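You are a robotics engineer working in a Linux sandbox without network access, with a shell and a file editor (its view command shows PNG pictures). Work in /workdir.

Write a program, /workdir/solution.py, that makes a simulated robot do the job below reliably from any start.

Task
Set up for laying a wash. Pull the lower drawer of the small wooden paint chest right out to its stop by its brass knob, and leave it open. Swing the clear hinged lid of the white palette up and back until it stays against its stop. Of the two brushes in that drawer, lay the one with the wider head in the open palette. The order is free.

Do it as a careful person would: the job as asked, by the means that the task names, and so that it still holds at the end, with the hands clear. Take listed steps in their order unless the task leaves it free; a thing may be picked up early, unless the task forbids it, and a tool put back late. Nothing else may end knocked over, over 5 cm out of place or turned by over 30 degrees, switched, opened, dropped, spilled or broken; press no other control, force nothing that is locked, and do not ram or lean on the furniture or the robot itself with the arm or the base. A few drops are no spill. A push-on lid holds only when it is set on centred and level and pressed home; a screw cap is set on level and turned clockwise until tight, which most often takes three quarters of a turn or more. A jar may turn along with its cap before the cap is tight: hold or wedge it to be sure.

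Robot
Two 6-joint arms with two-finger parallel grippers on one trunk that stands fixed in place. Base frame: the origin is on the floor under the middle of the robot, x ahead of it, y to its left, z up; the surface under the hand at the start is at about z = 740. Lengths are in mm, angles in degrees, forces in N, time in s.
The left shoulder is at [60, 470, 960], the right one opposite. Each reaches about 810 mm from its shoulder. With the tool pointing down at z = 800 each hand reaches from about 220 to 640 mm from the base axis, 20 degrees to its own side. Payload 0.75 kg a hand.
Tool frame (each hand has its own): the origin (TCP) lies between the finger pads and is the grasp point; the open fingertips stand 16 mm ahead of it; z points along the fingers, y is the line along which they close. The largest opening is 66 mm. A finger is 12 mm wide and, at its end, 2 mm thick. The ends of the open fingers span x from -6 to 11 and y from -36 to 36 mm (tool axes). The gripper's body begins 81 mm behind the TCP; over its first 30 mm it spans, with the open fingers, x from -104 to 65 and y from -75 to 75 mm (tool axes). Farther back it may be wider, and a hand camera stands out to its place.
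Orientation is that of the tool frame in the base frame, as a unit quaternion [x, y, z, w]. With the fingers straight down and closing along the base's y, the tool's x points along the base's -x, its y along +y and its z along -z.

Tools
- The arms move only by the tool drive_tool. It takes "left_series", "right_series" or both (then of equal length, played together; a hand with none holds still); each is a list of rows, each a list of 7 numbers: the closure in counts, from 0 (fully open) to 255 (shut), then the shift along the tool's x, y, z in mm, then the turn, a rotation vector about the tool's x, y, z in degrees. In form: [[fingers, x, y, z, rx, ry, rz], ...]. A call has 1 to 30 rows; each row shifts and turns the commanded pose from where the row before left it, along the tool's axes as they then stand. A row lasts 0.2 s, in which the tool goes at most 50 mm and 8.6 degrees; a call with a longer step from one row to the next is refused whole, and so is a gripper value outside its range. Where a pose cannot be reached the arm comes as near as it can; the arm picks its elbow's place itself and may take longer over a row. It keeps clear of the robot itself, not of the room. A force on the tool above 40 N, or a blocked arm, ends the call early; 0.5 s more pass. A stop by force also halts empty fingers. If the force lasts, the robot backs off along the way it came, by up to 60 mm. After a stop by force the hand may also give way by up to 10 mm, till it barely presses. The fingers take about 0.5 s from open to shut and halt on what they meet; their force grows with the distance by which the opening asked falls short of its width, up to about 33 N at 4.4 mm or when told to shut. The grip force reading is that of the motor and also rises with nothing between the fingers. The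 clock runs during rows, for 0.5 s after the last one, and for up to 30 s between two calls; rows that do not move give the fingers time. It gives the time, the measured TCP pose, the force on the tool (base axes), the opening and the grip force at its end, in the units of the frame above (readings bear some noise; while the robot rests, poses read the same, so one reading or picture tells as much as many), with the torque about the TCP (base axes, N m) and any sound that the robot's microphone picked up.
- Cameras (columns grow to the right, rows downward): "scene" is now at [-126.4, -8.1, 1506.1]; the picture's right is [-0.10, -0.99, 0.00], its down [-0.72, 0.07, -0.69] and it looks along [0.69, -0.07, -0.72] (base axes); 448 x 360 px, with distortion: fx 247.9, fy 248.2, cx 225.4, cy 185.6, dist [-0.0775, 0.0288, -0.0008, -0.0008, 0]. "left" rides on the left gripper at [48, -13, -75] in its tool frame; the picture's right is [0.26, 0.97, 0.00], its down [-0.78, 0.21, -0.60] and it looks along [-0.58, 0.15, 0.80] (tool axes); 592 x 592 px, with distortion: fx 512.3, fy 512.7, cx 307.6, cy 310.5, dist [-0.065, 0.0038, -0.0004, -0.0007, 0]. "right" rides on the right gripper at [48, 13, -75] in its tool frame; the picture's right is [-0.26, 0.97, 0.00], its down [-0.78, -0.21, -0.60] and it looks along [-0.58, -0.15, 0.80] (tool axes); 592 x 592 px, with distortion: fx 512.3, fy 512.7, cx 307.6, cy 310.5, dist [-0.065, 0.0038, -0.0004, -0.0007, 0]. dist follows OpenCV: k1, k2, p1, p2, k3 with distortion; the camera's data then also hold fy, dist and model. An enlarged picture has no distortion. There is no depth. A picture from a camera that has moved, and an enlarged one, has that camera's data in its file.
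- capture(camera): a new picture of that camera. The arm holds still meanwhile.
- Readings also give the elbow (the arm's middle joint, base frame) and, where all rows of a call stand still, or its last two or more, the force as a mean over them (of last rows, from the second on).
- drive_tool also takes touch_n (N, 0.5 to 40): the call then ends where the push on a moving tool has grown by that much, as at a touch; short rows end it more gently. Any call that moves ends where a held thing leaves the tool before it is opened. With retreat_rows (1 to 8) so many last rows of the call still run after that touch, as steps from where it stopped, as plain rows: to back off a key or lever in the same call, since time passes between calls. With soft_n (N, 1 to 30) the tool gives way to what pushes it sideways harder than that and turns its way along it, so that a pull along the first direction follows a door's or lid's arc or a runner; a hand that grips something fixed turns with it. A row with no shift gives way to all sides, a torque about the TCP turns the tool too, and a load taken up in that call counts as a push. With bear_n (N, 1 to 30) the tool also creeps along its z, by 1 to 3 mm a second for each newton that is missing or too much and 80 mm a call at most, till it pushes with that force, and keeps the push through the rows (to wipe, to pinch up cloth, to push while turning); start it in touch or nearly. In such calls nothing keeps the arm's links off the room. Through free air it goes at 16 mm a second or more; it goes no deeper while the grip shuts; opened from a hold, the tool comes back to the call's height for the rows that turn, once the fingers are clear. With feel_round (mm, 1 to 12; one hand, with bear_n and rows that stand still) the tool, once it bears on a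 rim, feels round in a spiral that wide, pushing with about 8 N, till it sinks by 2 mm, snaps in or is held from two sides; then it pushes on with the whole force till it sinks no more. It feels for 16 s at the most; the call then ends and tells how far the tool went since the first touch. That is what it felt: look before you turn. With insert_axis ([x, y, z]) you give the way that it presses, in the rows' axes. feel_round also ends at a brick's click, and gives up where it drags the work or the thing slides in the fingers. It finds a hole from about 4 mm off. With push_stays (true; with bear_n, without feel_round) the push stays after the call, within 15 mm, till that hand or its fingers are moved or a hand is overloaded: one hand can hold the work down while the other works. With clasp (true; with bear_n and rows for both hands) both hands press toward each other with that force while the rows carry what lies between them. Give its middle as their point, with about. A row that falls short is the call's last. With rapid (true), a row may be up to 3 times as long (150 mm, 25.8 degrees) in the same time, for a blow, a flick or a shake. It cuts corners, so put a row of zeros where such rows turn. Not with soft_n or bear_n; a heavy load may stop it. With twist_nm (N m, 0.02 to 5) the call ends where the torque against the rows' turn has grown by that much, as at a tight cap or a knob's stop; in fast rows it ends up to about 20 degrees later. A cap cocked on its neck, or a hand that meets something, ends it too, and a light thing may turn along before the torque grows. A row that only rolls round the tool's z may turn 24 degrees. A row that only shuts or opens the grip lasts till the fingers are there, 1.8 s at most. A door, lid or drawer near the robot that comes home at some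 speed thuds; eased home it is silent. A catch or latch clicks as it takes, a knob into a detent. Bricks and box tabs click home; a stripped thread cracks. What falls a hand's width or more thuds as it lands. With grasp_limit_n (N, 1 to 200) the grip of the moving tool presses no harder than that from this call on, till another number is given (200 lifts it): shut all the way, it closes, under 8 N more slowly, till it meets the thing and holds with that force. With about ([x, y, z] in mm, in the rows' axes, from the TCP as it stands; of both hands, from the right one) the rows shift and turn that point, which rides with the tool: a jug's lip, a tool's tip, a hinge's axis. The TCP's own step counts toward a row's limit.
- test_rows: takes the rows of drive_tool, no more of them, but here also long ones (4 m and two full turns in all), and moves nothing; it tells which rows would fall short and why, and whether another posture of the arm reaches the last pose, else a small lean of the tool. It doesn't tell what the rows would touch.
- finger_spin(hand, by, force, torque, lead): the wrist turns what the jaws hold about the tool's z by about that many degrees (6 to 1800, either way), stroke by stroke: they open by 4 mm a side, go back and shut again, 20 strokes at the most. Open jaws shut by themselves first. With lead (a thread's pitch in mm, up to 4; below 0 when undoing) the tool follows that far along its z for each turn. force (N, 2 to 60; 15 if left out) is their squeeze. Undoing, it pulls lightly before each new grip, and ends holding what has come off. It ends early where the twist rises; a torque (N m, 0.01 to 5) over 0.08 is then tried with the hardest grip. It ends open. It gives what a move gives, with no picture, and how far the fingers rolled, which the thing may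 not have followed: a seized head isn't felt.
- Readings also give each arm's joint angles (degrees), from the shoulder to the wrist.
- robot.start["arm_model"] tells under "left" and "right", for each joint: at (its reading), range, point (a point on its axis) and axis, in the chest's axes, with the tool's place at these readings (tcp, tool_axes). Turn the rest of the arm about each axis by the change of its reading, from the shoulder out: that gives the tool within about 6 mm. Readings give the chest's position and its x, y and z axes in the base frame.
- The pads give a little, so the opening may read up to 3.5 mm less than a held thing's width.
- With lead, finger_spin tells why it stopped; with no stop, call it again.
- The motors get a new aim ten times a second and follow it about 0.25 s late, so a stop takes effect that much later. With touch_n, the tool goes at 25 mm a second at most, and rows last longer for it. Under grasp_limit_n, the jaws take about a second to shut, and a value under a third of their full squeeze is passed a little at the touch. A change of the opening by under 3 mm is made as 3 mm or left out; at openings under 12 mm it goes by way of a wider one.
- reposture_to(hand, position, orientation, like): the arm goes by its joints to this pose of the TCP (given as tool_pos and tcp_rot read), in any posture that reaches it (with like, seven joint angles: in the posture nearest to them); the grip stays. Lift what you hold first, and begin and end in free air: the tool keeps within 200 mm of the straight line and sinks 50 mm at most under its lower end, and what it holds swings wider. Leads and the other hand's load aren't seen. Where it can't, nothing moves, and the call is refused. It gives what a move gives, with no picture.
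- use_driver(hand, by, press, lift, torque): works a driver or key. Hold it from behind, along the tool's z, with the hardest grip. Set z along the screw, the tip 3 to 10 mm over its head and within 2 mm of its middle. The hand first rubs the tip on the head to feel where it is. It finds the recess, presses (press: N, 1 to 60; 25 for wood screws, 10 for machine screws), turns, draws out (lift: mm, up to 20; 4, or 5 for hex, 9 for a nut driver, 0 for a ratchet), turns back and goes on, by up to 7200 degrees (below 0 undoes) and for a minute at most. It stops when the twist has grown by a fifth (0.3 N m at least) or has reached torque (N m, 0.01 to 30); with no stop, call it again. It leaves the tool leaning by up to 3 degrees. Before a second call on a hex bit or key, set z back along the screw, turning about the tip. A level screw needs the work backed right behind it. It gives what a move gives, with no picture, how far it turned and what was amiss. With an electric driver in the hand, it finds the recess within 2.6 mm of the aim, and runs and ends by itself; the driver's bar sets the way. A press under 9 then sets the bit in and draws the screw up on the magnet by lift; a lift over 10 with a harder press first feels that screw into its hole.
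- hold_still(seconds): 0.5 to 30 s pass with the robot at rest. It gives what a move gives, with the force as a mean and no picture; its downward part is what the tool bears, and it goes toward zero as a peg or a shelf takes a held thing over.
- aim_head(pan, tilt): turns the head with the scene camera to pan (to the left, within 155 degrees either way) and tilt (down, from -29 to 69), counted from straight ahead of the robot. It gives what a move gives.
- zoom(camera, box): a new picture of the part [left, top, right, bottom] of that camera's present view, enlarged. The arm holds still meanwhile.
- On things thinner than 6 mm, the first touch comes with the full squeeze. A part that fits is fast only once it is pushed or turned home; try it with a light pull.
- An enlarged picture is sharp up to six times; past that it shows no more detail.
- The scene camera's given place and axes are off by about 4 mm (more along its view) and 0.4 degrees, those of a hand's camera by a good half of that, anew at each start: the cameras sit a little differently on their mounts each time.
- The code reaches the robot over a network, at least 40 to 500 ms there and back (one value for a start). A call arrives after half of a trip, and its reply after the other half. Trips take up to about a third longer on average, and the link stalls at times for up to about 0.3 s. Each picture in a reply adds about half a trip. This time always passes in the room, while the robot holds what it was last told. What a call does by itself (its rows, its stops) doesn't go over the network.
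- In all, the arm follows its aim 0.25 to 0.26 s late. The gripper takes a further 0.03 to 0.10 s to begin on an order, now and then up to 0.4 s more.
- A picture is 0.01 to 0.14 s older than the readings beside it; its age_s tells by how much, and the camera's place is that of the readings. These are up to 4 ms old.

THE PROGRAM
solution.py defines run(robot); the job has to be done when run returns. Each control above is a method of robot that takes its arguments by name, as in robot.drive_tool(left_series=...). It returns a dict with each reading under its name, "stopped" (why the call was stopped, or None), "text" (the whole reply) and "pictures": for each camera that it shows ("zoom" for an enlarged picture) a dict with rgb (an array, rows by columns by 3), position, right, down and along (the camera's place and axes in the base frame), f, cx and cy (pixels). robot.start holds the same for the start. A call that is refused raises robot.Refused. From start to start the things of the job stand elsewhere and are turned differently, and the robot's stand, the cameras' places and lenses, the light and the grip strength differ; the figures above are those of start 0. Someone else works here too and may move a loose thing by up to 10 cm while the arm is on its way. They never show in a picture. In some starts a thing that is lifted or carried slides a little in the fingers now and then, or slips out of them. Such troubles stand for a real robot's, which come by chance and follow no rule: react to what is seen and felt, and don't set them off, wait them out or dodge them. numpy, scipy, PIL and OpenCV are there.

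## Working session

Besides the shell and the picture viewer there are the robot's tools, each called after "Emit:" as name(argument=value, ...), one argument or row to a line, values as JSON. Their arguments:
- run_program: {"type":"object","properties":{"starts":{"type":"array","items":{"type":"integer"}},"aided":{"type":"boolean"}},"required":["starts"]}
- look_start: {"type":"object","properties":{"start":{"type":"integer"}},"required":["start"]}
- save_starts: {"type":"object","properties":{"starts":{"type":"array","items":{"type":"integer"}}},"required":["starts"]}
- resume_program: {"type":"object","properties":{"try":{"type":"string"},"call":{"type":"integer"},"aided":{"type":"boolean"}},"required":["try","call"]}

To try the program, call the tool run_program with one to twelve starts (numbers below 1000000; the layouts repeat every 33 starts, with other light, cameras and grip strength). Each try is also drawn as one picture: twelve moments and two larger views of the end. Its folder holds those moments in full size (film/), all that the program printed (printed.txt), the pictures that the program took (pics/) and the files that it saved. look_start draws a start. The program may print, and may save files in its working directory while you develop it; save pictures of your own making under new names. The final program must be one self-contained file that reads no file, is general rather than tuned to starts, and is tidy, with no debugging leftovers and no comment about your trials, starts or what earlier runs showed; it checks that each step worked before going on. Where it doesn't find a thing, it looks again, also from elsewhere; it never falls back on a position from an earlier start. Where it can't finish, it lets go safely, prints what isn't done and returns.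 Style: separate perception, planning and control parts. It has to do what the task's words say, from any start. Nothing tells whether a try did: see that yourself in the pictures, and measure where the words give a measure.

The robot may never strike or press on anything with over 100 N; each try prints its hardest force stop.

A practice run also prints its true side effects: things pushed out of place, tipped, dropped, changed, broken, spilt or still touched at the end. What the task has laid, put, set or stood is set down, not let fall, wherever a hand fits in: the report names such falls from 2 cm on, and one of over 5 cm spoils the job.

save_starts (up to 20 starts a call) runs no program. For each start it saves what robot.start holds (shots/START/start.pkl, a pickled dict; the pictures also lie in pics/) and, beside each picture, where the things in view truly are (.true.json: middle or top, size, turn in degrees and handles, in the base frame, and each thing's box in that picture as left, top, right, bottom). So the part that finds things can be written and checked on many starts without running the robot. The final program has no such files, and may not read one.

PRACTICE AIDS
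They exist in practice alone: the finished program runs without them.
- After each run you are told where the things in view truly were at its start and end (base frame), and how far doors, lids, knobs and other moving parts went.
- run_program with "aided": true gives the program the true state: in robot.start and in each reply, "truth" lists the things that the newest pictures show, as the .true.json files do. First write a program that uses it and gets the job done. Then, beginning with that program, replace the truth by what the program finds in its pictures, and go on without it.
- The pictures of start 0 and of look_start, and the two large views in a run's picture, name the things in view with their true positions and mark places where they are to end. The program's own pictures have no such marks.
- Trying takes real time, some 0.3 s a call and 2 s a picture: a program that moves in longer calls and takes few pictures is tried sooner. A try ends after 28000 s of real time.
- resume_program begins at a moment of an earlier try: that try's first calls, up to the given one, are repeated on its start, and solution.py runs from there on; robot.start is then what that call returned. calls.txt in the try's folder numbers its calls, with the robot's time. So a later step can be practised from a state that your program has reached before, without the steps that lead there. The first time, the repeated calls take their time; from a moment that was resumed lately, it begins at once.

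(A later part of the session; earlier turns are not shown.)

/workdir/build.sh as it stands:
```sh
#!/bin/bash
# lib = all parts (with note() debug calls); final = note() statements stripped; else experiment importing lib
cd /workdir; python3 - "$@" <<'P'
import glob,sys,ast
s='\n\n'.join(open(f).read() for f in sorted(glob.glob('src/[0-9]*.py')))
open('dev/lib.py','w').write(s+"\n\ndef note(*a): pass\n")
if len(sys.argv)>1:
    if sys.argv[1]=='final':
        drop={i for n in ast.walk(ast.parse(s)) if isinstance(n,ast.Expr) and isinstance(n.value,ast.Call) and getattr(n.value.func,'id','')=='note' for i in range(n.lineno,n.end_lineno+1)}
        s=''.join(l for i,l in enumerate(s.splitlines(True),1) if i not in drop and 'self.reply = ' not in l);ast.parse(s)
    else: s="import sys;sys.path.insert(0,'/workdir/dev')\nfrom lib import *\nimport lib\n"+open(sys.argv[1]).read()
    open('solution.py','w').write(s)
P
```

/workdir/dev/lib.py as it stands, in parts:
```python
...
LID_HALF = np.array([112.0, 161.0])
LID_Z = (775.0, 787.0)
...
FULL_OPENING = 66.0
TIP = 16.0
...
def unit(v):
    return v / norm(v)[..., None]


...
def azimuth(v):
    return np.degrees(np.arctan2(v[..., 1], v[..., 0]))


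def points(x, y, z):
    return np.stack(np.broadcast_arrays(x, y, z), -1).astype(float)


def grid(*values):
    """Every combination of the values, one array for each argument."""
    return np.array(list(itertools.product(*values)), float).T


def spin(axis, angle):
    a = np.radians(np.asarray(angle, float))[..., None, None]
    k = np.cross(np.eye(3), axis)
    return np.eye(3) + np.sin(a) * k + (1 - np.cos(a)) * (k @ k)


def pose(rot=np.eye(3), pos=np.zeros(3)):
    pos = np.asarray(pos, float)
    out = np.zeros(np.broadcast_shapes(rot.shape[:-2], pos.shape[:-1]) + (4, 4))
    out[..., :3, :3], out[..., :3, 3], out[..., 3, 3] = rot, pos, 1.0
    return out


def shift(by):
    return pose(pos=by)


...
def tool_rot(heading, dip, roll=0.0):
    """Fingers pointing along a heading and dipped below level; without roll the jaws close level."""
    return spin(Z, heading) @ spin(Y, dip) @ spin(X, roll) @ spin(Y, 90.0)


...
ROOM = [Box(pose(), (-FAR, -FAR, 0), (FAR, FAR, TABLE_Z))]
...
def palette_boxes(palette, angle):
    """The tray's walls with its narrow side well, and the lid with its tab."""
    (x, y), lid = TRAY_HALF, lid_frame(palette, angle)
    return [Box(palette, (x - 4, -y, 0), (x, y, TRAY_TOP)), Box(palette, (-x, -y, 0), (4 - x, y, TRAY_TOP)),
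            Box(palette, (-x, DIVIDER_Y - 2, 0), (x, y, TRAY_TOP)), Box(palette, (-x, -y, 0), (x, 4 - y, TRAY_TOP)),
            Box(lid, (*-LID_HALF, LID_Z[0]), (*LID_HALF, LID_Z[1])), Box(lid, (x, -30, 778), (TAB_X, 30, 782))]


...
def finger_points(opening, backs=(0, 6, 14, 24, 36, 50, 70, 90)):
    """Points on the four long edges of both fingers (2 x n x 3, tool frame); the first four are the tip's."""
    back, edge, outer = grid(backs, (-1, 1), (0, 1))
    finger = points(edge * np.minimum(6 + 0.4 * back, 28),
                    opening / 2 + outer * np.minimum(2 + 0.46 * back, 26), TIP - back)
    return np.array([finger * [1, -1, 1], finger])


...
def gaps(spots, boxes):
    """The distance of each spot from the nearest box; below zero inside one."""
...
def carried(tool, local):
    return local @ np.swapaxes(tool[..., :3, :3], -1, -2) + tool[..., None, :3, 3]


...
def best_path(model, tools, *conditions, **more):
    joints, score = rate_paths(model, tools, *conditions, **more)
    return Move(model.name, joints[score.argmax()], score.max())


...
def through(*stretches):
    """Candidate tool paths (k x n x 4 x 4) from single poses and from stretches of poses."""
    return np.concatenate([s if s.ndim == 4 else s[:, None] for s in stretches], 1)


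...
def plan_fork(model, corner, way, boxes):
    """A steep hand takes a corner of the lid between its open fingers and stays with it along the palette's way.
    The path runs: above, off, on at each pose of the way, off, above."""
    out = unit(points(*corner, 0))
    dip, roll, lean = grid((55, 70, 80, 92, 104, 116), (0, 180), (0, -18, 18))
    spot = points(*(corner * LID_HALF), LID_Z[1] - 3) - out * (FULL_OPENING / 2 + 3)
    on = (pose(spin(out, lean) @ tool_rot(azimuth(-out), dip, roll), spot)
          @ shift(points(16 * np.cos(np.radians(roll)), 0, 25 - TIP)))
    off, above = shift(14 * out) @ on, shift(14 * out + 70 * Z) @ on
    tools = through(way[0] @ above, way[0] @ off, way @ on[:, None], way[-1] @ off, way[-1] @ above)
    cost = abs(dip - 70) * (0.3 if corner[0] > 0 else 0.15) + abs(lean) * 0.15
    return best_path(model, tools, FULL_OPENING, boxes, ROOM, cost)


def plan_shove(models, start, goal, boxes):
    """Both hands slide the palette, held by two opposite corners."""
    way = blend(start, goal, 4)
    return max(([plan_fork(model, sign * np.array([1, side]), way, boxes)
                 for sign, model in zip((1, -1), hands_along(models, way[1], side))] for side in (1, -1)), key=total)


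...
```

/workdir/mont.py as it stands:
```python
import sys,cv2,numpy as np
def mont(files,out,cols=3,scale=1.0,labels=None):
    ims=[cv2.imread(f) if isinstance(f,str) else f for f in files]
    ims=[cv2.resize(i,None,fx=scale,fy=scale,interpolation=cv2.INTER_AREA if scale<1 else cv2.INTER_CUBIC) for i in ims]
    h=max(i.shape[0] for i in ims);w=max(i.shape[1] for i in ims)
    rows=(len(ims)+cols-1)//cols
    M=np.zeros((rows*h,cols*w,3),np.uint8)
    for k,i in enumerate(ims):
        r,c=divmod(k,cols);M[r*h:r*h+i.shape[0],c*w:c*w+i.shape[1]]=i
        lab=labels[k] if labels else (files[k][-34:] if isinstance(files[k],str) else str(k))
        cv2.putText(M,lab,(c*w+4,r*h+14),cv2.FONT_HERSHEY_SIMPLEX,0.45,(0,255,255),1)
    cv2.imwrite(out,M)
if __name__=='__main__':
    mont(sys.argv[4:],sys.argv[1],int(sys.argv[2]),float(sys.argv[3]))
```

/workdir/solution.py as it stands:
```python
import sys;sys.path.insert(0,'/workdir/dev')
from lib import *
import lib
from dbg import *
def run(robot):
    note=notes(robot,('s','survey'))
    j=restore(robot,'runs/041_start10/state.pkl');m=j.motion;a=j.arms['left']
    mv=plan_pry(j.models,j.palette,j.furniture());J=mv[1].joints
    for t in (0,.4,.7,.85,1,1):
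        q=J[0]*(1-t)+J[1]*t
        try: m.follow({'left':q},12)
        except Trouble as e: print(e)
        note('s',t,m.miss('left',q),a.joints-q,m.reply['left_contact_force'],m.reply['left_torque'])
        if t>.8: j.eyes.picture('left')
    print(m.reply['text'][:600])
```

```bash
cd /workdir; cat src/3_control.py
```

```text
# ======================================================================================
# Control: from joint paths to rows, and the taking of pictures
# ======================================================================================

STIFFNESS = np.array([150.0, 265, 265, 100, 130, 17]) * 1000 * np.radians(1) ** 2


class Slip(Trouble):
    """A move ended because something came out from between the fingers."""


class Arm:
    """One soft arm. To be at its aim, it is commanded beyond it by what its weight,
    the friction in its joints and the force that it is to exert take away."""

    def __init__(self, name, reading):
        self.name = name
        self.nominal = self.model = ArmModel(name)
        self.take(reading)
        self.opening = self.width
        self.aim, self.sense, self.push = self.joints, np.zeros(6), np.zeros(3)

    def take(self, reading):
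        coarse = np.delete(reading[f"{self.name}_joint angles"], 2)
        tool = pose(Rotation.from_quat(reading[f"{self.name}_tcp_rot"]).as_matrix(), reading[f"{self.name}_tool_pos"])
        fine = self.nominal.solve(tool, 1 if coarse[4] > 0 else -1)
        self.joints = fine if abs(fine - coarse).max() < 0.5 else coarse
        self.width = reading[f"{self.name}_gripper_width"]

    @property
    def tool(self):
        return self.model.tool(self.joints)

    def command(self):
        lean, elbow = np.radians(self.aim[1:3])
        upper, fore = 0.2 * np.cos(lean) + np.sin(lean), np.sin(lean + elbow)
        sag = np.array([0, upper + 0.75 * fore, 0.45 * fore, 0, 0, 0])
        friction = np.array([0.12, 0.1 + abs(0.45 * upper + 0.72 * fore), 0.1 + 0.5 * abs(fore), 0.1, 0.2, 0.1])
        give = self.nominal.levers(self.aim) @ self.push / STIFFNESS
        return self.nominal.tool(self.aim - sag + self.sense * friction + give)

    def step(self, aim, push, relax=False):
        """Moves the aim on, and gives the commanded poses before and after."""
        before = self.command()
        self.sense = np.zeros(6) if relax else np.clip(self.sense + (aim - self.aim) / 0.06, -1, 1)
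        self.aim, self.push = aim, push
        return before, self.command()

    def rows(self, before, after, count):
        poses = blend(before, after, count + 1)
        closure = float(np.clip(255 * (1 - self.opening / FULL_OPENING), 0, 255))
        return [[closure, *(a[:3, :3].T @ (b - a)[:3, 3]).tolist(), *turn_between(a, b).tolist()]
                for a, b in zip(poses, poses[1:])]


class Motion:
    """Drives both arms."""

    def __init__(self, robot):
        self.robot = robot
        self.arms = {name: Arm(name, robot.start) for name in SIDES}

    def _send(self, steps):
        series = {name: [] for name in steps[0]}
        for step in steps:
            count = int(max(max(norm((b - a)[:3, 3]) / 45, norm(turn_between(a, b)) / 8) for a, b in step.values())) + 1
            for name, (a, b) in step.items():
                series[name] += self.arms[name].rows(a, b, count)
        for first in range(0, max(map(len, series.values())), 30):
            reply = self.robot.drive_tool(**{f"{name}_series": rows[first:first + 30] for name, rows in series.items()})
            self.reply = reply
            for arm in self.arms.values():
                arm.take(reply)
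            if reply["stopped"]:
                for arm in map(self.arms.get, series):
                    arm.aim, arm.sense, arm.push = arm.joints, np.array([0, 1.0, 1, 0, 0, 0]), np.zeros(3)
                raise (Slip if "left the tool" in reply["stopped"] else Trouble)(reply["stopped"])

    def follow(self, paths, pace, push=None):
        """Runs one or both arms through equally many joint waypoints, at about pace mm a row, easing in and out.
        With push (a force for each arm) they are in touch with something and build that force up on the way."""
        arms = [self.arms[name] for name in paths]
        knots = [np.vstack([arm.aim, paths[arm.name]]) for arm in arms]
        forces = [(arm.push, push[arm.name] if push else np.zeros(3)) for arm in arms]
        lengths = np.max([norm(np.diff(k, axis=0) * [9, 10, 8, 4, 5, 4]) for k in knots], 0) + 0.01
        marks = np.r_[0, np.cumsum(lengths)] / lengths.sum()
        count = int((lengths.sum() + max(norm(b - a) for a, b in forces)) / pace) + 3
        calls = count // 22 + 1
        ramp = np.linspace(0, 1, count // calls + 2)[1:]
        for call in range(calls):
            steps = [{arm.name: arm.step(np.array([np.interp(t, marks, column) for column in k.T]), a + (b - a) * t)
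                      for arm, k, (a, b) in zip(arms, knots, forces)}
                     for t in (call + ramp * ramp * (3 - 2 * ramp)) / calls]
            if call == calls - 1:
                steps += [{arm.name: arm.step(arm.aim, arm.push, relax) for arm in arms}
                          for relax in (False, False, False, not push)]
            self._send(steps)
        if not push:
            for arm in arms:
                arm.aim = arm.joints

    def arrive(self, paths, pace=12, within=1.2):
        """Follows paths through free air and corrects the end until the fingertips are there."""
        goals = {name: np.atleast_2d(path)[-1] for name, path in paths.items()}
        for _ in range(4):
            with contextlib.suppress(Slip):
                self.follow(paths, pace)
            paths = {name: goal for name, goal in goals.items() if norm(self.miss(name, goal)) > within}
            if not paths:
                break

    def miss(self, name, goal):
        arm = self.arms[name]
        return place(arm.tool, TIP * Z) - place(arm.model.tool(goal), TIP * Z)

    def jaws(self, name, opening):
        arm = self.arms[name]
        if abs(arm.opening - opening) > 1:
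            arm.opening = opening
            self._send([{name: arm.step(arm.aim, arm.push)}] * 3)
        return arm.width


class Eyes:
    """Takes the pictures."""

    def __init__(self, robot):
        self.robot = robot
        self.wide = View(robot.start["pictures"]["scene"])

    def turn(self, pan, tilt):
        self.robot.aim_head(pan=float(pan), tilt=float(tilt))

    def overview(self):
        self.wide = self.picture("scene")
        return self.wide

    def close_up(self, frame, low, high):
        corners = place(frame, grid(*zip(low, high)).T)
        return View(self.robot.zoom(camera="scene", box=self.wide.box_around(corners))["pictures"]["zoom"])

    def picture(self, camera):
        return View(self.robot.capture(camera=camera)["pictures"][camera])

    def from_hand(self, arm):
        """A hand camera's picture, with the camera where it truly is."""
        view = self.picture(arm.name)
        view.pose = arm.tool @ arm.model.mount @ np.linalg.inv(arm.nominal.tool(arm.joints)) @ view.pose
        return view
```

```bash
cd /workdir; cat src/4_job.py; cat dev/e_run.py dev/dbg.py
```

```text
# ======================================================================================
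# The job
# ======================================================================================

HEAD_POSES = ((5, 52), (35, 55), (-25, 52), (5, 40))
PRY_FORCES = (17, 19, 15, 21)
SHOVE_FORCE = 5
MOST_TROUBLES = 9


class Job:
    """Looks at the scene, does the next step that is missing, and looks again."""

    def __init__(self, robot):
        self.motion = Motion(robot)
        self.arms = self.motion.arms
        self.eyes = Eyes(robot)
        self.pry_forces = itertools.cycle(PRY_FORCES)
        self.palette = self.home = self.chest = self.board = self.veiled = self.brush = None
        self.holder = self.grip = None
        self.lid_angle = self.travel = self.press_down = 0.0
        self.touched = self.unlatched = self.pulled = False

    # ---- getting about ----

    @property
    def models(self):
        return {name: arm.model for name, arm in self.arms.items()}

    def other(self, arm):
        return next(other for other in self.arms.values() if other is not arm)

    def furniture(self):
        return furniture(self.chest, self.travel)

    def things(self):
        return TRUNK if self.home is None else [*self.furniture(), *palette_boxes(self.palette, self.lid_angle)]

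    def obstacles(self, arm):
        return [*ROOM, *self.things(), *arm_boxes(self.other(arm).model, self.other(arm).joints)]

    def go(self, arm, joints):
        load = place(np.linalg.inv(self.grip), BRUSH_OUTLINE) if arm is self.holder else NO_LOAD
        for waypoint in plan_transit(arm.model, arm.joints, joints, arm.width, self.obstacles(arm), load)[1:]:
            self.motion.follow({arm.name: waypoint}, 28)

    def begin(self, move, opening=None):
        if move.score == -np.inf:
            raise Trouble("the next move is out of reach")
        if opening is not None:
            self.motion.jaws(move.name, opening)
        self.go(self.arms[move.name], move.joints[0])

    def park(self):
        for arm in self.arms.values():
            if abs(arm.joints - parked(arm.model)).max() > 8:
                self.go(arm, parked(arm.model))

    def withdraw(self):
        """After a trouble, takes the fingers back from whatever they are at."""
        if self.holder and not holds_brush(self.holder.width):
            self.holder = None
        for arm in self.arms.values():
            if arm is not self.holder and arm.opening == 0:
                self.motion.jaws(arm.name, arm.width + 14)
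            self.motion.arrive({arm.name: plan_escape(arm.model, arm.joints, arm.width, self.obstacles(arm))}, 8, 20)

    # ---- looking ----

    def palette_view(self, palette):
        return self.eyes.close_up(palette, (-135, -185, RIM_Z), (135, 185, RIM_Z))

    def board_view(self):
        return self.eyes.close_up(self.chest, (-70, -130, BOARD_Z), (320, 270, BOARD_Z))

    def look_from_hand(self, spot):
        arm = self.other(self.holder) if self.holder else self.arms["left" if spot[1] > 0 else "right"]
        for joints in plan_looks(arm.model, spot, 330, self.obstacles(arm), 2):
            self.motion.jaws(arm.name, FULL_OPENING)
            self.go(arm, joints)
            yield self.eyes.from_hand(arm)

    def find_palette(self):
        known = [] if self.palette is None else [self.palette]
        for guess in known + light_rectangles(self.eyes.overview(), TRAY_HALF + 3, RIM_Z - 6):
            view = self.palette_view(guess)
            palette, share = fit_rim(view, guess)
            if share > 0.6:
                return face_tab(view, palette)
        raise Trouble("the palette is not to be seen")

    def find_chest(self):
        for board in light_rectangles(self.eyes.overview(), BOARD_HALF, BOARD_Z):
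            guess = board @ shift(-BOARD_MIDDLE * X)
            chest = fit_chest(self.eyes.close_up(guess, (0, -200, TABLE_Z), (20, 200, BOARD_Z)), guess)
            if chest is not None:
                return chest
        raise Trouble("the paint chest is not to be seen")

    def follow_chest(self):
        before, self.board = self.board, self.board_view()
        self.chest = track_chest(before, self.board, self.chest)

    def find_brush(self):
        """Looks in the palette, in the drawer and over the table, and then again with the hand cameras."""
        spots = [place(self.palette, TRAY_FLOOR * Z), place(self.chest, [-50, 0, DRAWER_FLOOR]),
                 *points(*grid((350, 550), (-200, 0, 200, -400, 400)), TABLE_Z)]
        from_head = ((spot, self.eyes.close_up(shift(spot), (-170, -190, 0), (170, 190, 0))) for spot in spots)
        from_hand = ((spot, view) for spot in spots[1::-1] for view in self.look_from_hand(spot))
        for spot, view in itertools.chain(from_head, from_hand):
            for brush in find_brushes(view, spot + HANDLE_RADIUS * Z, 200):
                note("brush", brush.frame, brush.frame[2, 3], brush.width)
                if brush.width > 0.6 * WIDE_HEAD and floor_at(brush.frame[:3, 3], self.palette, self.chest) == spot[2]:
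                    return brush.frame
        raise Trouble("the wide brush is not to be seen")

    def first_look(self):
        for pan, tilt in HEAD_POSES:
            self.eyes.turn(pan, tilt)
            with contextlib.suppress(Trouble):
                self.chest, self.palette = self.find_chest(), self.find_palette()
                self.home, self.veiled = self.palette, vividness(self.palette_view(self.palette), self.palette)
                return
        raise Trouble("the palette and the paint chest are not both to be seen")

    def survey(self):
        """Sees where everything is and how far the job has got. If someone else has moved the palette,
        its own place moves with it."""
        self.park()
        if self.home is None:
            self.first_look()
        before, self.palette = self.palette, self.find_palette()
        if not self.touched:
            self.home = self.palette @ np.linalg.inv(before) @ self.home
        self.touched = False
        clear = vividness(self.palette_view(self.palette), self.palette) / self.veiled
        self.lid_angle = LID_STOP if clear > 1.18 else 0.0
        if self.travel < 5:
            with contextlib.suppress(Trouble):
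                self.chest = self.find_chest()
            self.board = self.board_view()
        else:
            self.follow_chest()
        self.travel = measure_travel(self.eyes.close_up(self.chest, (-200, -90, KNOB_Z), (40, 90, KNOB_Z)), self.chest)
        self.pulled &= self.travel > DRAWER_TRAVEL - 10
        if self.pulled:
            self.travel = DRAWER_TRAVEL
        note("survey", self.palette, self.chest, clear, self.travel)
        self.brush = None
        if self.pulled and self.lid_angle and not self.holder:
            self.brush = self.find_brush()
            self.park()

    def calibrate(self):
        """Learns where the fingers of one arm truly are, from pictures of the palette."""
        arm = next(arm for arm in self.arms.values() if arm.model is arm.nominal)
        overview = self.palette_view(self.palette)
        looks = []
        for joints in plan_looks(arm.nominal, place(self.palette, RIM_Z * Z), 330, self.obstacles(arm), 6):
            self.go(arm, joints)
            looks.append((arm.joints, self.eyes.picture(arm.name)))
        self.park()
        self.confirm_palette()
        model, share = fit_arm(arm.name, looks, overview, self.palette)
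        note("cal", share)
        if share < 0.55:
            raise Trouble(f"the {arm.name} hand's pictures of the palette do not agree")
        arm.model = model

    # ---- the palette ----

    def confirm_palette(self, within=5.0):
        palette, share = fit_rim(self.palette_view(self.palette), self.palette)
        if share < 0.25 or mismatch(palette, self.palette) > within:
            note("confirm", share, mismatch(palette, self.palette))
            raise Trouble("the palette does not lie as it did")

    def approach(self, moves):
        for move in sorted(moves, key=score_of):
            self.begin(move, FULL_OPENING)
        self.confirm_palette()
        self.motion.arrive(at(moves, 1))
        self.confirm_palette()
        self.touched = True

    def clasp(self, moves, force, pace):
        """Both hands press toward each other all through their moves, and then leave."""
        def squeeze(stage, force):
            paths = at(moves, stage)
            front, rear = (self.arms[name].model.tool(np.atleast_2d(path)[-1]) for name, path in paths.items())
            across = unit((rear - front)[:3, 3] * [1, 1, 0])
            self.motion.follow(paths, pace, dict(zip(paths, force * np.array([across - 0.12 * Z, -across]))))

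        self.approach(moves)
        for stage, share in ((2, 0.15), (2, 1), (slice(3, -2), 1), (-3, 0)):
            squeeze(stage, force * share)
        self.motion.arrive(at(moves, -2), 6, within=5)
        self.motion.arrive(at(moves, -1), within=10)

    def shove(self, goal):
        moves = plan_shove(self.models, self.palette, goal, self.furniture())
        note("shove", goal, moves)
        self.clasp(moves, SHOVE_FORCE, 6)

    def unlatch(self):
        end = plan_open_place(self.models, self.palette, self.home, self.chest, self.furniture())
        spot = plan_pry_place(self.models, self.palette, end, self.chest, self.furniture())
        if mismatch(spot, self.palette) > NEAR_ENOUGH:
            self.shove(spot)
        else:
            moves = plan_pry(self.models, self.palette, self.furniture())
            note("pry", moves)
            self.clasp(moves, next(self.pry_forces), 4)
            self.unlatched = True

    def swing(self):
        """Swings the lid to its stop. If the tray rises with it, the catch still holds: it is set down again."""
        moves = plan_swing(self.models, self.palette, self.furniture())
        note("swing", moves)
        if total(moves) == -np.inf:
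            raise Trouble("no arm can follow the lid")
        lift, last = moves[:1], moves[-1:]
        self.approach(lift)
        self.unlatched = False
        self.motion.arrive(at(lift, 2), 6)
        self.motion.follow(at(lift, [3, 4]), 6)
        try:
            self.confirm_palette(16)
        except Trouble:
            self.motion.arrive(at(lift, [3, 2, 1]), 5, within=5)
            raise
        self.motion.follow(at(lift, slice(5, -1)), 10)
        if len(moves) > 1:
            self.lid_angle = lid_angle_at(self.palette, self.arms[lift[0].name].tool) - 5
            self.begin(last[0], FULL_OPENING)
            self.motion.arrive(at(last, 1))
            self.motion.follow(at(last, slice(2, 6)), 8)
            self.motion.arrive(at(lift, -1), 8, within=10)
            self.motion.follow(at(last, slice(6, -1)), 10)
        self.lid_angle = LID_STOP
        self.motion.arrive(at(last, -1), 8, within=10)

    def open_up(self):
        """Makes room for the lid and the drawer if need be, and opens the one that had better come first."""
        spot = plan_open_place(self.models, self.palette, self.home, self.chest, self.furniture())
        if mismatch(spot, self.palette) > NEAR_ENOUGH:
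            self.shove(spot)
        elif not self.pulled and plan_opening(self.models, self.palette, self.chest)[0]:
            self.pull()
        else:
            self.swing()

    # ---- the drawer ----

    def pull(self):
        """Pulls a little beyond the drawer's travel. The chest is light: if it comes along early,
        the next pull bears down on the knob to keep it in place."""
        move = plan_pull(self.models, self.chest, self.travel, [*TRUNK, *palette_boxes(self.palette, self.lid_angle)])
        arm, chest = self.arms[move.name], self.chest
        self.begin(move, KNOB_OPENING)
        self.motion.arrive(at([move], 0))
        expected = place(chest, [-self.travel, 0, KNOB_Z])
        knob = find_knob(self.eyes.from_hand(arm), expected)
        if knob is None:
            raise Trouble("the knob is not where it was")
        self.confirm_palette()
        moves = [displaced(arm.model, move, knob - expected)]
        self.motion.arrive(at(moves, 1), 7)
        if abs(self.motion.jaws(arm.name, 0) - KNOB_SIZE) > 5:
            raise Trouble("the fingers missed the knob")
        for stage in range(2, len(PULLS)):
            self.motion.follow(at(moves, stage), 8, {arm.name: -self.press_down * Z})
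            self.follow_chest()
            self.travel = -place(np.linalg.inv(self.chest), arm.tool[:3, 3])[0]
            if mismatch(self.chest, chest) > 15:
                self.press_down += 8
                raise Trouble("the chest came along with its drawer")
        if abs(arm.width - KNOB_SIZE) > 5:
            raise Trouble("the knob slipped out of the fingers")
        note("pulled", move, knob - expected, self.travel, mismatch(self.chest, chest))
        self.motion.follow(at(moves, -3), 8)
        self.motion.jaws(arm.name, KNOB_OPENING)
        self.travel, self.pulled = DRAWER_TRAVEL, True
        self.motion.arrive(at(moves, [-2, -1]), 8, within=10)

    # ---- the brush ----

    def check_hold(self, arm):
        note("hold", arm.name, arm.width)
        if not holds_brush(arm.width):
            raise Trouble("the brush is not between the fingers")

    def pick(self):
        grip, move = plan_pick(self.models, self.brush, self.palette, self.things())
        arm = self.arms[move.name]
        self.begin(move, FULL_OPENING)
        self.motion.arrive(at([move], 0))
        seen = [np.linalg.inv(self.brush) @ brush.frame
                for brush in find_brushes(self.eyes.from_hand(arm), self.brush[:3, 3], 130)]
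        note("pick", move, seen)
        aside = [frame[1, 3] + (GRIP_STATIONS[0] - frame[0, 3]) * frame[1, 0] / frame[0, 0]
                 for frame in seen if abs(frame[1, 3]) < 12 and abs(frame[0, 3]) < 45 and abs(frame[1, 0]) < 0.14]
        if not aside:
            raise Trouble("the brush is not where it was")
        moves = [displaced(arm.model, move, aside[0] * self.brush[:3, 1])]
        self.motion.jaws(arm.name, BRUSH_OPENING)
        self.motion.arrive(at(moves, [1, 2]), 8)
        self.motion.arrive(at(moves, 3), 5, within=3)
        self.motion.jaws(arm.name, 0)
        self.check_hold(arm)
        self.holder, self.grip = arm, grip
        self.motion.follow(at(moves, [2, 1, 0]), 8)
        self.check_hold(arm)

    def hand_over(self):
        giver, taker = self.holder, self.other(self.holder)
        grip, (give, take) = plan_meeting(giver.model, self.grip, taker.model, self.palette, self.things())
        note("meet", give, take)
        self.begin(give)
        self.motion.arrive(at([give], 1))
        self.check_hold(giver)
        self.begin(take, KNOB_OPENING)
        self.motion.arrive(at([take], 1), 7)
        self.motion.jaws(taker.name, 0)
        self.check_hold(taker)
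        self.holder, self.grip = taker, grip
        self.motion.jaws(giver.name, KNOB_OPENING)
        self.motion.arrive(at([give], 0), 8, within=10)
        self.go(giver, parked(giver.model))

    def set_down(self, move):
        self.check_hold(self.holder)
        self.motion.arrive(at([move], [1, 2]), 8)
        self.motion.arrive(at([move], 3), 5, within=5)
        note("down", self.motion.miss(move.name, move.joints[3]))
        self.motion.jaws(move.name, BRUSH_OPENING)
        self.holder = None
        self.motion.arrive(at([move], [2, 1, 0]), 8, within=10)

    def move_brush(self):
        if not self.holder:
            self.pick()
        if plan_lay(self.holder.model, self.grip, self.palette, self.things()).score < EASY_SCORE:
            self.hand_over()
        move = plan_lay(self.holder.model, self.grip, self.palette, self.things())
        note("lay", move)
        self.begin(move)
        self.confirm_palette()
        self.set_down(move)

    # ---- the whole ----

    def missing(self):
        laid = self.brush is not None and lies_in_tray(self.brush, self.palette)
        parts = (("the lid is not open", self.lid_angle == LID_STOP), ("the drawer is not pulled out", self.pulled),
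                 ("the wide brush is not in the palette", laid))
        return [text for text, done in parts if not done]

    def next_step(self):
        if any(arm.model is arm.nominal for arm in self.arms.values()):
            return self.calibrate
        if not self.lid_angle:
            return self.open_up if self.unlatched else self.unlatch
        return self.move_brush if self.pulled else self.pull

    def give_up(self):
        self.withdraw()
        self.park()


def run(robot):
    job = Job(robot)
    troubles = 0
    for _ in range(30):
        try:
            if troubles:
                job.withdraw()
            job.survey()
            if not job.missing() or troubles == MOST_TROUBLES:
                break
            job.next_step()()
        except (Trouble, robot.Refused) as trouble:
            print("Trouble:", trouble)
            troubles += 1
            if troubles > MOST_TROUBLES:
                break
    with contextlib.suppress(Trouble, robot.Refused):
        job.give_up()
    print("Not done: " + "; ".join(job.missing()) if job.missing() else "Done.")
from dbg import *
def run(robot):
    notes(robot,('survey','down'))
    lib.run(robot)
from lib import *
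np.set_printoptions(suppress=True,precision=1,linewidth=200)
def truth(robot,cam='scene'): return {t['name']:t for t in robot.capture(camera=cam)['truth']}
def pal(robot,cam='scene'):
    t=truth(robot,cam);p=t.get('palette',{});return '%s y%s t%s lid %s'%([int(v) for v in p.get('centre',[])],p.get('yaw'),p.get('tilt'),t.get('palette lid',{}).get('now'))
def setup(robot):
    j=Job(robot);j.park();j.eyes.turn(5,52);j.palette=j.find_palette();j.chest=j.find_chest()
    print('cal',[round(j.calibrate(n),2) for n in SIDES]);j.palette=j.find_palette()
    return j
import pickle
def save(j,name='state'): pickle.dump((j.models,j.palette,j.chest,j.lid_angle,j.travel,getattr(j,'home',None)),open(name+'.pkl','wb'))
def restore(robot,f):
    if 'scene' not in robot.start.get('pictures',{}): robot.start['pictures']=robot.capture(camera='scene')['pictures']
    if 'left_tool_pos' not in robot.start: robot.start.update({k:v for k,v in robot.hold_still(seconds=.5).items() if k!='pictures'})
    j=Job(robot);ms,j.palette,j.chest,j.lid_angle,j.travel,j.home=pickle.load(open('/workdir/'+f,'rb'))
    for n in ms: j.arms[n].model=ms[n]
    return j
import lib
def fmt(a):
    if isinstance(a,Move): return '%s%.0f'%(a.name[0],a.score)
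    if isinstance(a,np.ndarray) and a.shape==(4,4): return '<%.0f %.0f y%.1f>'%(*a[:2,3],yaw_of(a))
    if isinstance(a,(list,tuple,np.ndarray)) and np.ndim(a if isinstance(a,np.ndarray) else [0])>0: return '['+' '.join(map(fmt,a))+']'
    if isinstance(a,(float,np.floating,np.ndarray)): return '%.2f'%a if abs(a)<1 else '%.1f'%a
    return str(a)
def state(robot):
    r=robot.capture(camera='scene');t={x['name']:x for x in r.get('truth',[])};p=t.get('palette',{})
    return 'T[%s y%s t%s lid %s dr %s]'%(' '.join('%.0f'%v for v in p.get('centre',[])),p.get('yaw'),p.get('tilt'),t.get('palette lid',{}).get('now'),t.get('lower paint drawer',{}).get('now'))
def notes(robot,deep=()):
    def note(tag,*a): print(tag,*map(fmt,a),state(robot) if tag in deep else '',flush=True)
    lib.note=note;return note
```

```bash
cd /workdir; ls runs/043_start10/pics; cat runs/043_start10/printed.txt | head -40; cat dev/e_t.py; cat dev/t_plan.py
```

```text
119_zoom.json
119_zoom.png
120_scene.json
120_scene.png
122_scene.json
122_scene.png
124_scene.json
124_scene.png
126_scene.json
126_scene.png
128_scene.json
128_scene.png
129_left.json
129_left.png
131_scene.json
131_scene.png
132_left.json
132_left.png
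134_scene.json
134_scene.png
135_left.json
135_left.png
s 0 [-0.93 -0.07 -0.49] [0.04 0.11 -0.19 -0.12 0.41 0.16] [-6.2 3.4 -1.5] [-0.09 0.02 0.03] T[450 -7 756 y-70.0 t0 lid -0.0 dr 0.0]
s 0.40 [-0.73 -0.90 0.68] [0.05 -0.05 -0.01 0.19 0.13 -0.24] [-16.8 7.1 0.20] [-0.16 -0.33 0.23] T[450 -7 756 y-70.0 t0 lid -0.0 dr 0.0]
s 0.70 [4.1 -2.7 13.5] [-0.10 -1.0 -0.47 0.47 0.37 0.53] [-14.6 7.1 7.6] [-0.07 0.07 0.08] T[452 -8 756 y-70.0 t0 lid -0.0 dr 0.0]
s 0.85 [7.6 -5.5 24.0] [-0.05 -2.1 -0.16 0.99 -0.34 0.08] [-6.5 4.6 24.3] [-0.04 1.1 -0.27] T[454 -10 756 y-71.0 t0 lid -0.0 dr 0.0]
stopped in row 5 (left hand): the force on the tool passed its limit at 40 N (the readings are from after the stop); the commanded pose is now the measured one
s 1 [9.1 -6.6 35.6] [-0.03 -3.1 -0.48 0.55 0.60 0.95] [7.0 -2.3 3.3] [0.20 0.52 -0.29] T[454 -10 756 y-71.0 t0 lid -0.0 dr 0.0]
s 1 [9.9 -7.1 35.5] [0.05 -3.2 -0.32 0.55 0.07 0.87] [-10.9 6.5 15.5] [-0.07 0.59 0.02] T[455 -11 756 y-71.0 t0 lid -0.0 dr 0.0]
clock: 308.4
left_tool_pos: [575.1, 140.8, 814.4]
left_tcp_rot: [-0.503, 0.82, -0.272, -0.04]
left_contact_force: [-10.9, 6.5, 15.5]
left_torque: [-0.07, 0.59, 0.02]
left_gripper_width: 66.0
left_grasp_force: 0.0
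left_joint angles: [26.1, 47.1, 0.0, 69.9, 31.1, 42.0, 69.5]
left_elbow: [294.1, 355.2, 1120.0]
right_tool_pos: [351.3, -192.3, 836.9]
right_tcp_rot: [0.656, -0.6, -0.261, -0.376]
right_contact_force: [0.6, 0.3, 1.5]
right_torque: [-0.14, -0.01, 0.06]
right_gripper_width: 66.0
right_grasp_force: 0.1
right_joint angles: [23.4, 20.2, 0.0, 133.2, -80.7, -45.0, 20.2]
right_elbow: [206.1, 
from dbg import *
def run(robot):
    note=notes(robot,('s','survey'))
    j=restore(robot,'runs/041_start10/state.pkl');m=j.motion;a=j.arms['left']
    mv=plan_pry(j.models,j.palette,j.furniture());J=mv[1].joints
    for t in (0,.4,.7,.85,1,1):
        q=J[0]*(1-t)+J[1]*t
        try: m.follow({'left':q},12)
        except Trouble as e: print(e)
        note('s',t,m.miss('left',q),a.joints-q,m.reply['left_contact_force'],m.reply['left_torque'])
        if t>.8: j.eyes.picture('left')
    print(m.reply['text'][:600])
from lib import *
from layouts import frames
import sys,time
ms={n:ArmModel(n) for n in SIDES}
sc=lambda mv:' '.join('%s%.0f'%(m.name[0],m.score) for m in mv)
rel=lambda a,b:'(%4.0f %4.0f %3.0f)'%(*(a-b)[:2,3],wrap(yaw_of(a)-yaw_of(b)))
def one(s):
    p,c=frames(s);B=[*TRUNK,*chest_boxes(c),*drawer_boxes(c,0)];t=time.time()
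    o='%2d %4.0f %4.0f %4.0f '%(s,*p[:2,3],yaw_of(p))
    try:
        e=plan_open_place(ms,p,p,c,B);o+='end'+rel(e,p)
        y=plan_pry_place(ms,p,e,c,B);o+=' pry'+rel(y,p)
        e=plan_open_place(ms,y,p,c,B);o+=' end'+rel(e,p)
        o+=' | pry '+sc(plan_pry(ms,y,B))+(lambda r:' %s '%('DRAWER1' if r[0] else 'lid1')+sc(r[1]))(plan_opening(ms,e,c))
        for a,b in ((p,y),(y,e)):
            if sum(apart(a,b))>1:o+=' shove '+sc(plan_shove(ms,a,b,B))
    except Trouble as x: o+=' '+str(x)
    return o+' %.0fs'%(time.time()-t)
if __name__=='__main__':
    from multiprocessing import Pool
    for r in Pool(2).imap(one,[int(a) for a in sys.argv[1:]] or range(33)): print(r,flush=True)
```

```bash
cd /workdir; python3 mont.py /tmp/m.png 3 0.8 runs/043_start10/pics/129_left.png runs/043_start10/pics/135_left.png runs/043_start10/pics/134_scene.png
```

```text
(no output)
```

View /tmp/m.png

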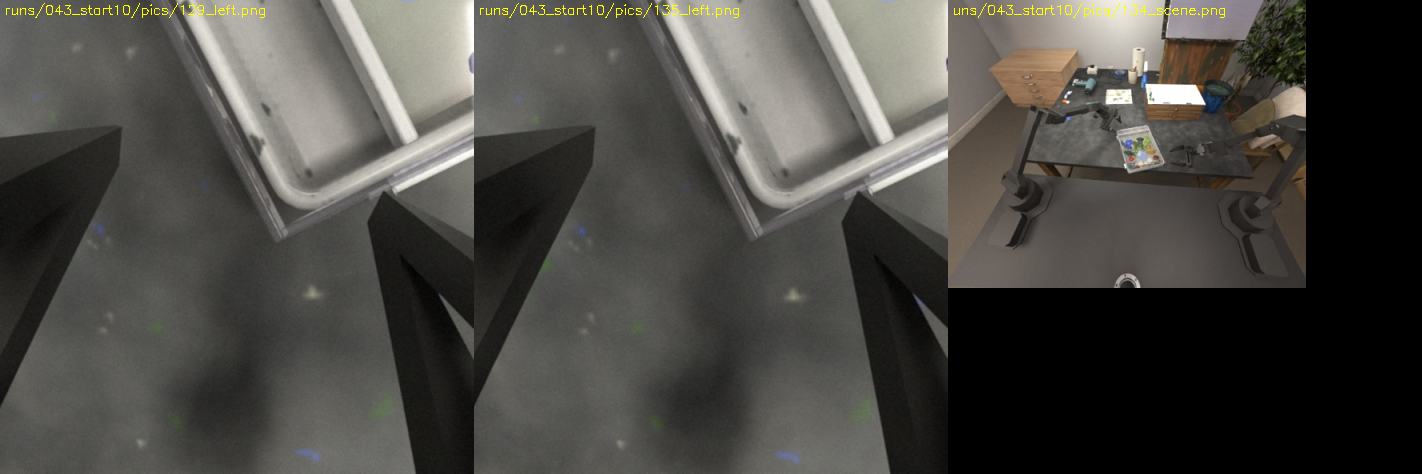

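```bash
cd /workdir
cd src && (git init -q . 2>/dev/null; git add -A; git -c user.name=a -c user.email=a@b commit -qm "ctx4 state" ) ; cd ..
python3 - <<'E'
import re
p='src/2_planning.py';s=open(p).read()
old=s[s.index('    dip, roll, lean = grid((55, 70'):s.index('def plan_shove')]
new='''    dip, roll, lean, gap = grid((55, 70, 80, 92, 104, 116), (0, 180), (0, -18, 18), (22, 13))
    spot = points(*(corner * LID_HALF), LID_Z[1] - 3) - out * (FULL_OPENING / 2 + 3)
    on = (pose(spin(out, lean) @ tool_rot(azimuth(-out), dip, roll), spot)
          @ shift(points(16 * np.cos(np.radians(roll)), 0, 25 - TIP)))
    off = shift(gap[:, None] * out - 25 * np.sin(np.radians(lean))[:, None] * np.cross(Z, out) / 2) @ on
    above = shift(70 * Z) @ off
    tools = through(way[0] @ above, way[0] @ off, way @ on[:, None], way[-1] @ off, way[-1] @ above)
    cost = abs(dip - 70) * (0.3 if corner[0] > 0 else 0.15) + abs(lean) * 0.25 + (22 - gap) * (0.5 + 0.1 * abs(lean))
    return best_path(model, tools, FULL_OPENING, boxes, ROOM, cost)


'''
s=s.replace(old,new);open(p,'w').write(s)
E
./build.sh; cd dev; cat > t_fk.py <<'E'
from lib import *
# clearance of finger points from lid in the descent of a fork
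corner=np.array([-1,1]);out=unit(points(*corner,0))
for dip in (55,70,92,116):
  for lean in (0,18):
    r=[]
    for roll in (0,180):
      for gap,k in ((14,0),(22,0),(22,.5),(22,1),(13,.5)):
        spot = points(*(corner * LID_HALF), LID_Z[1] - 3) - out * (FULL_OPENING / 2 + 3)
        on = pose(spin(out, lean) @ tool_rot(azimuth(-out), dip, roll), spot) @ shift(points(16 * np.cos(np.radians(roll)), 0, 25 - TIP))
        off=shift(gap*out-k*25*np.sin(np.radians(lean))*np.cross(Z,out))@on
        T=shift(points(0,0,np.arange(0,60,2.)))@off
        f=finger_points(66,np.arange(0,50,2))
        r.append(min(gaps(carried(T,x),palette_boxes(pose(),0)).min() for x in f))
    print(dip,lean,np.round(r,1))
E
python3 t_fk.py
```

```text
55 0 [3.4 9.1 9.1 9.1 2.7 3.4 9.1 9.1 9.1 2.7]
55 18 [-3.4  2.2  4.9  7.2 -1.4 -3.4  2.2  4.9  7.2 -1.4]
70 0 [ 7.7 13.4 13.4 13.4  7.   7.7 13.4 13.4 13.4  7. ]
70 18 [1.4 7.  9.7 8.4 3.4 1.4 7.  9.7 8.4 3.4]
92 0 [ 6.5 11.9 11.9 11.9  5.9  6.5 11.9 11.9 11.9  5.9]
92 18 [ 5.3 10.9 11.9  9.5  6.3  5.3 10.9 11.9  9.5  6.3]
116 0 [4.3 8.8 8.8 8.8 3.7 4.3 8.8 8.8 8.8 3.7]
116 18 [-0.3  4.   6.3  8.8  0.9 -0.3  4.   6.3  8.8  0.9]bash: git: command not found
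bash: git: command not found
```

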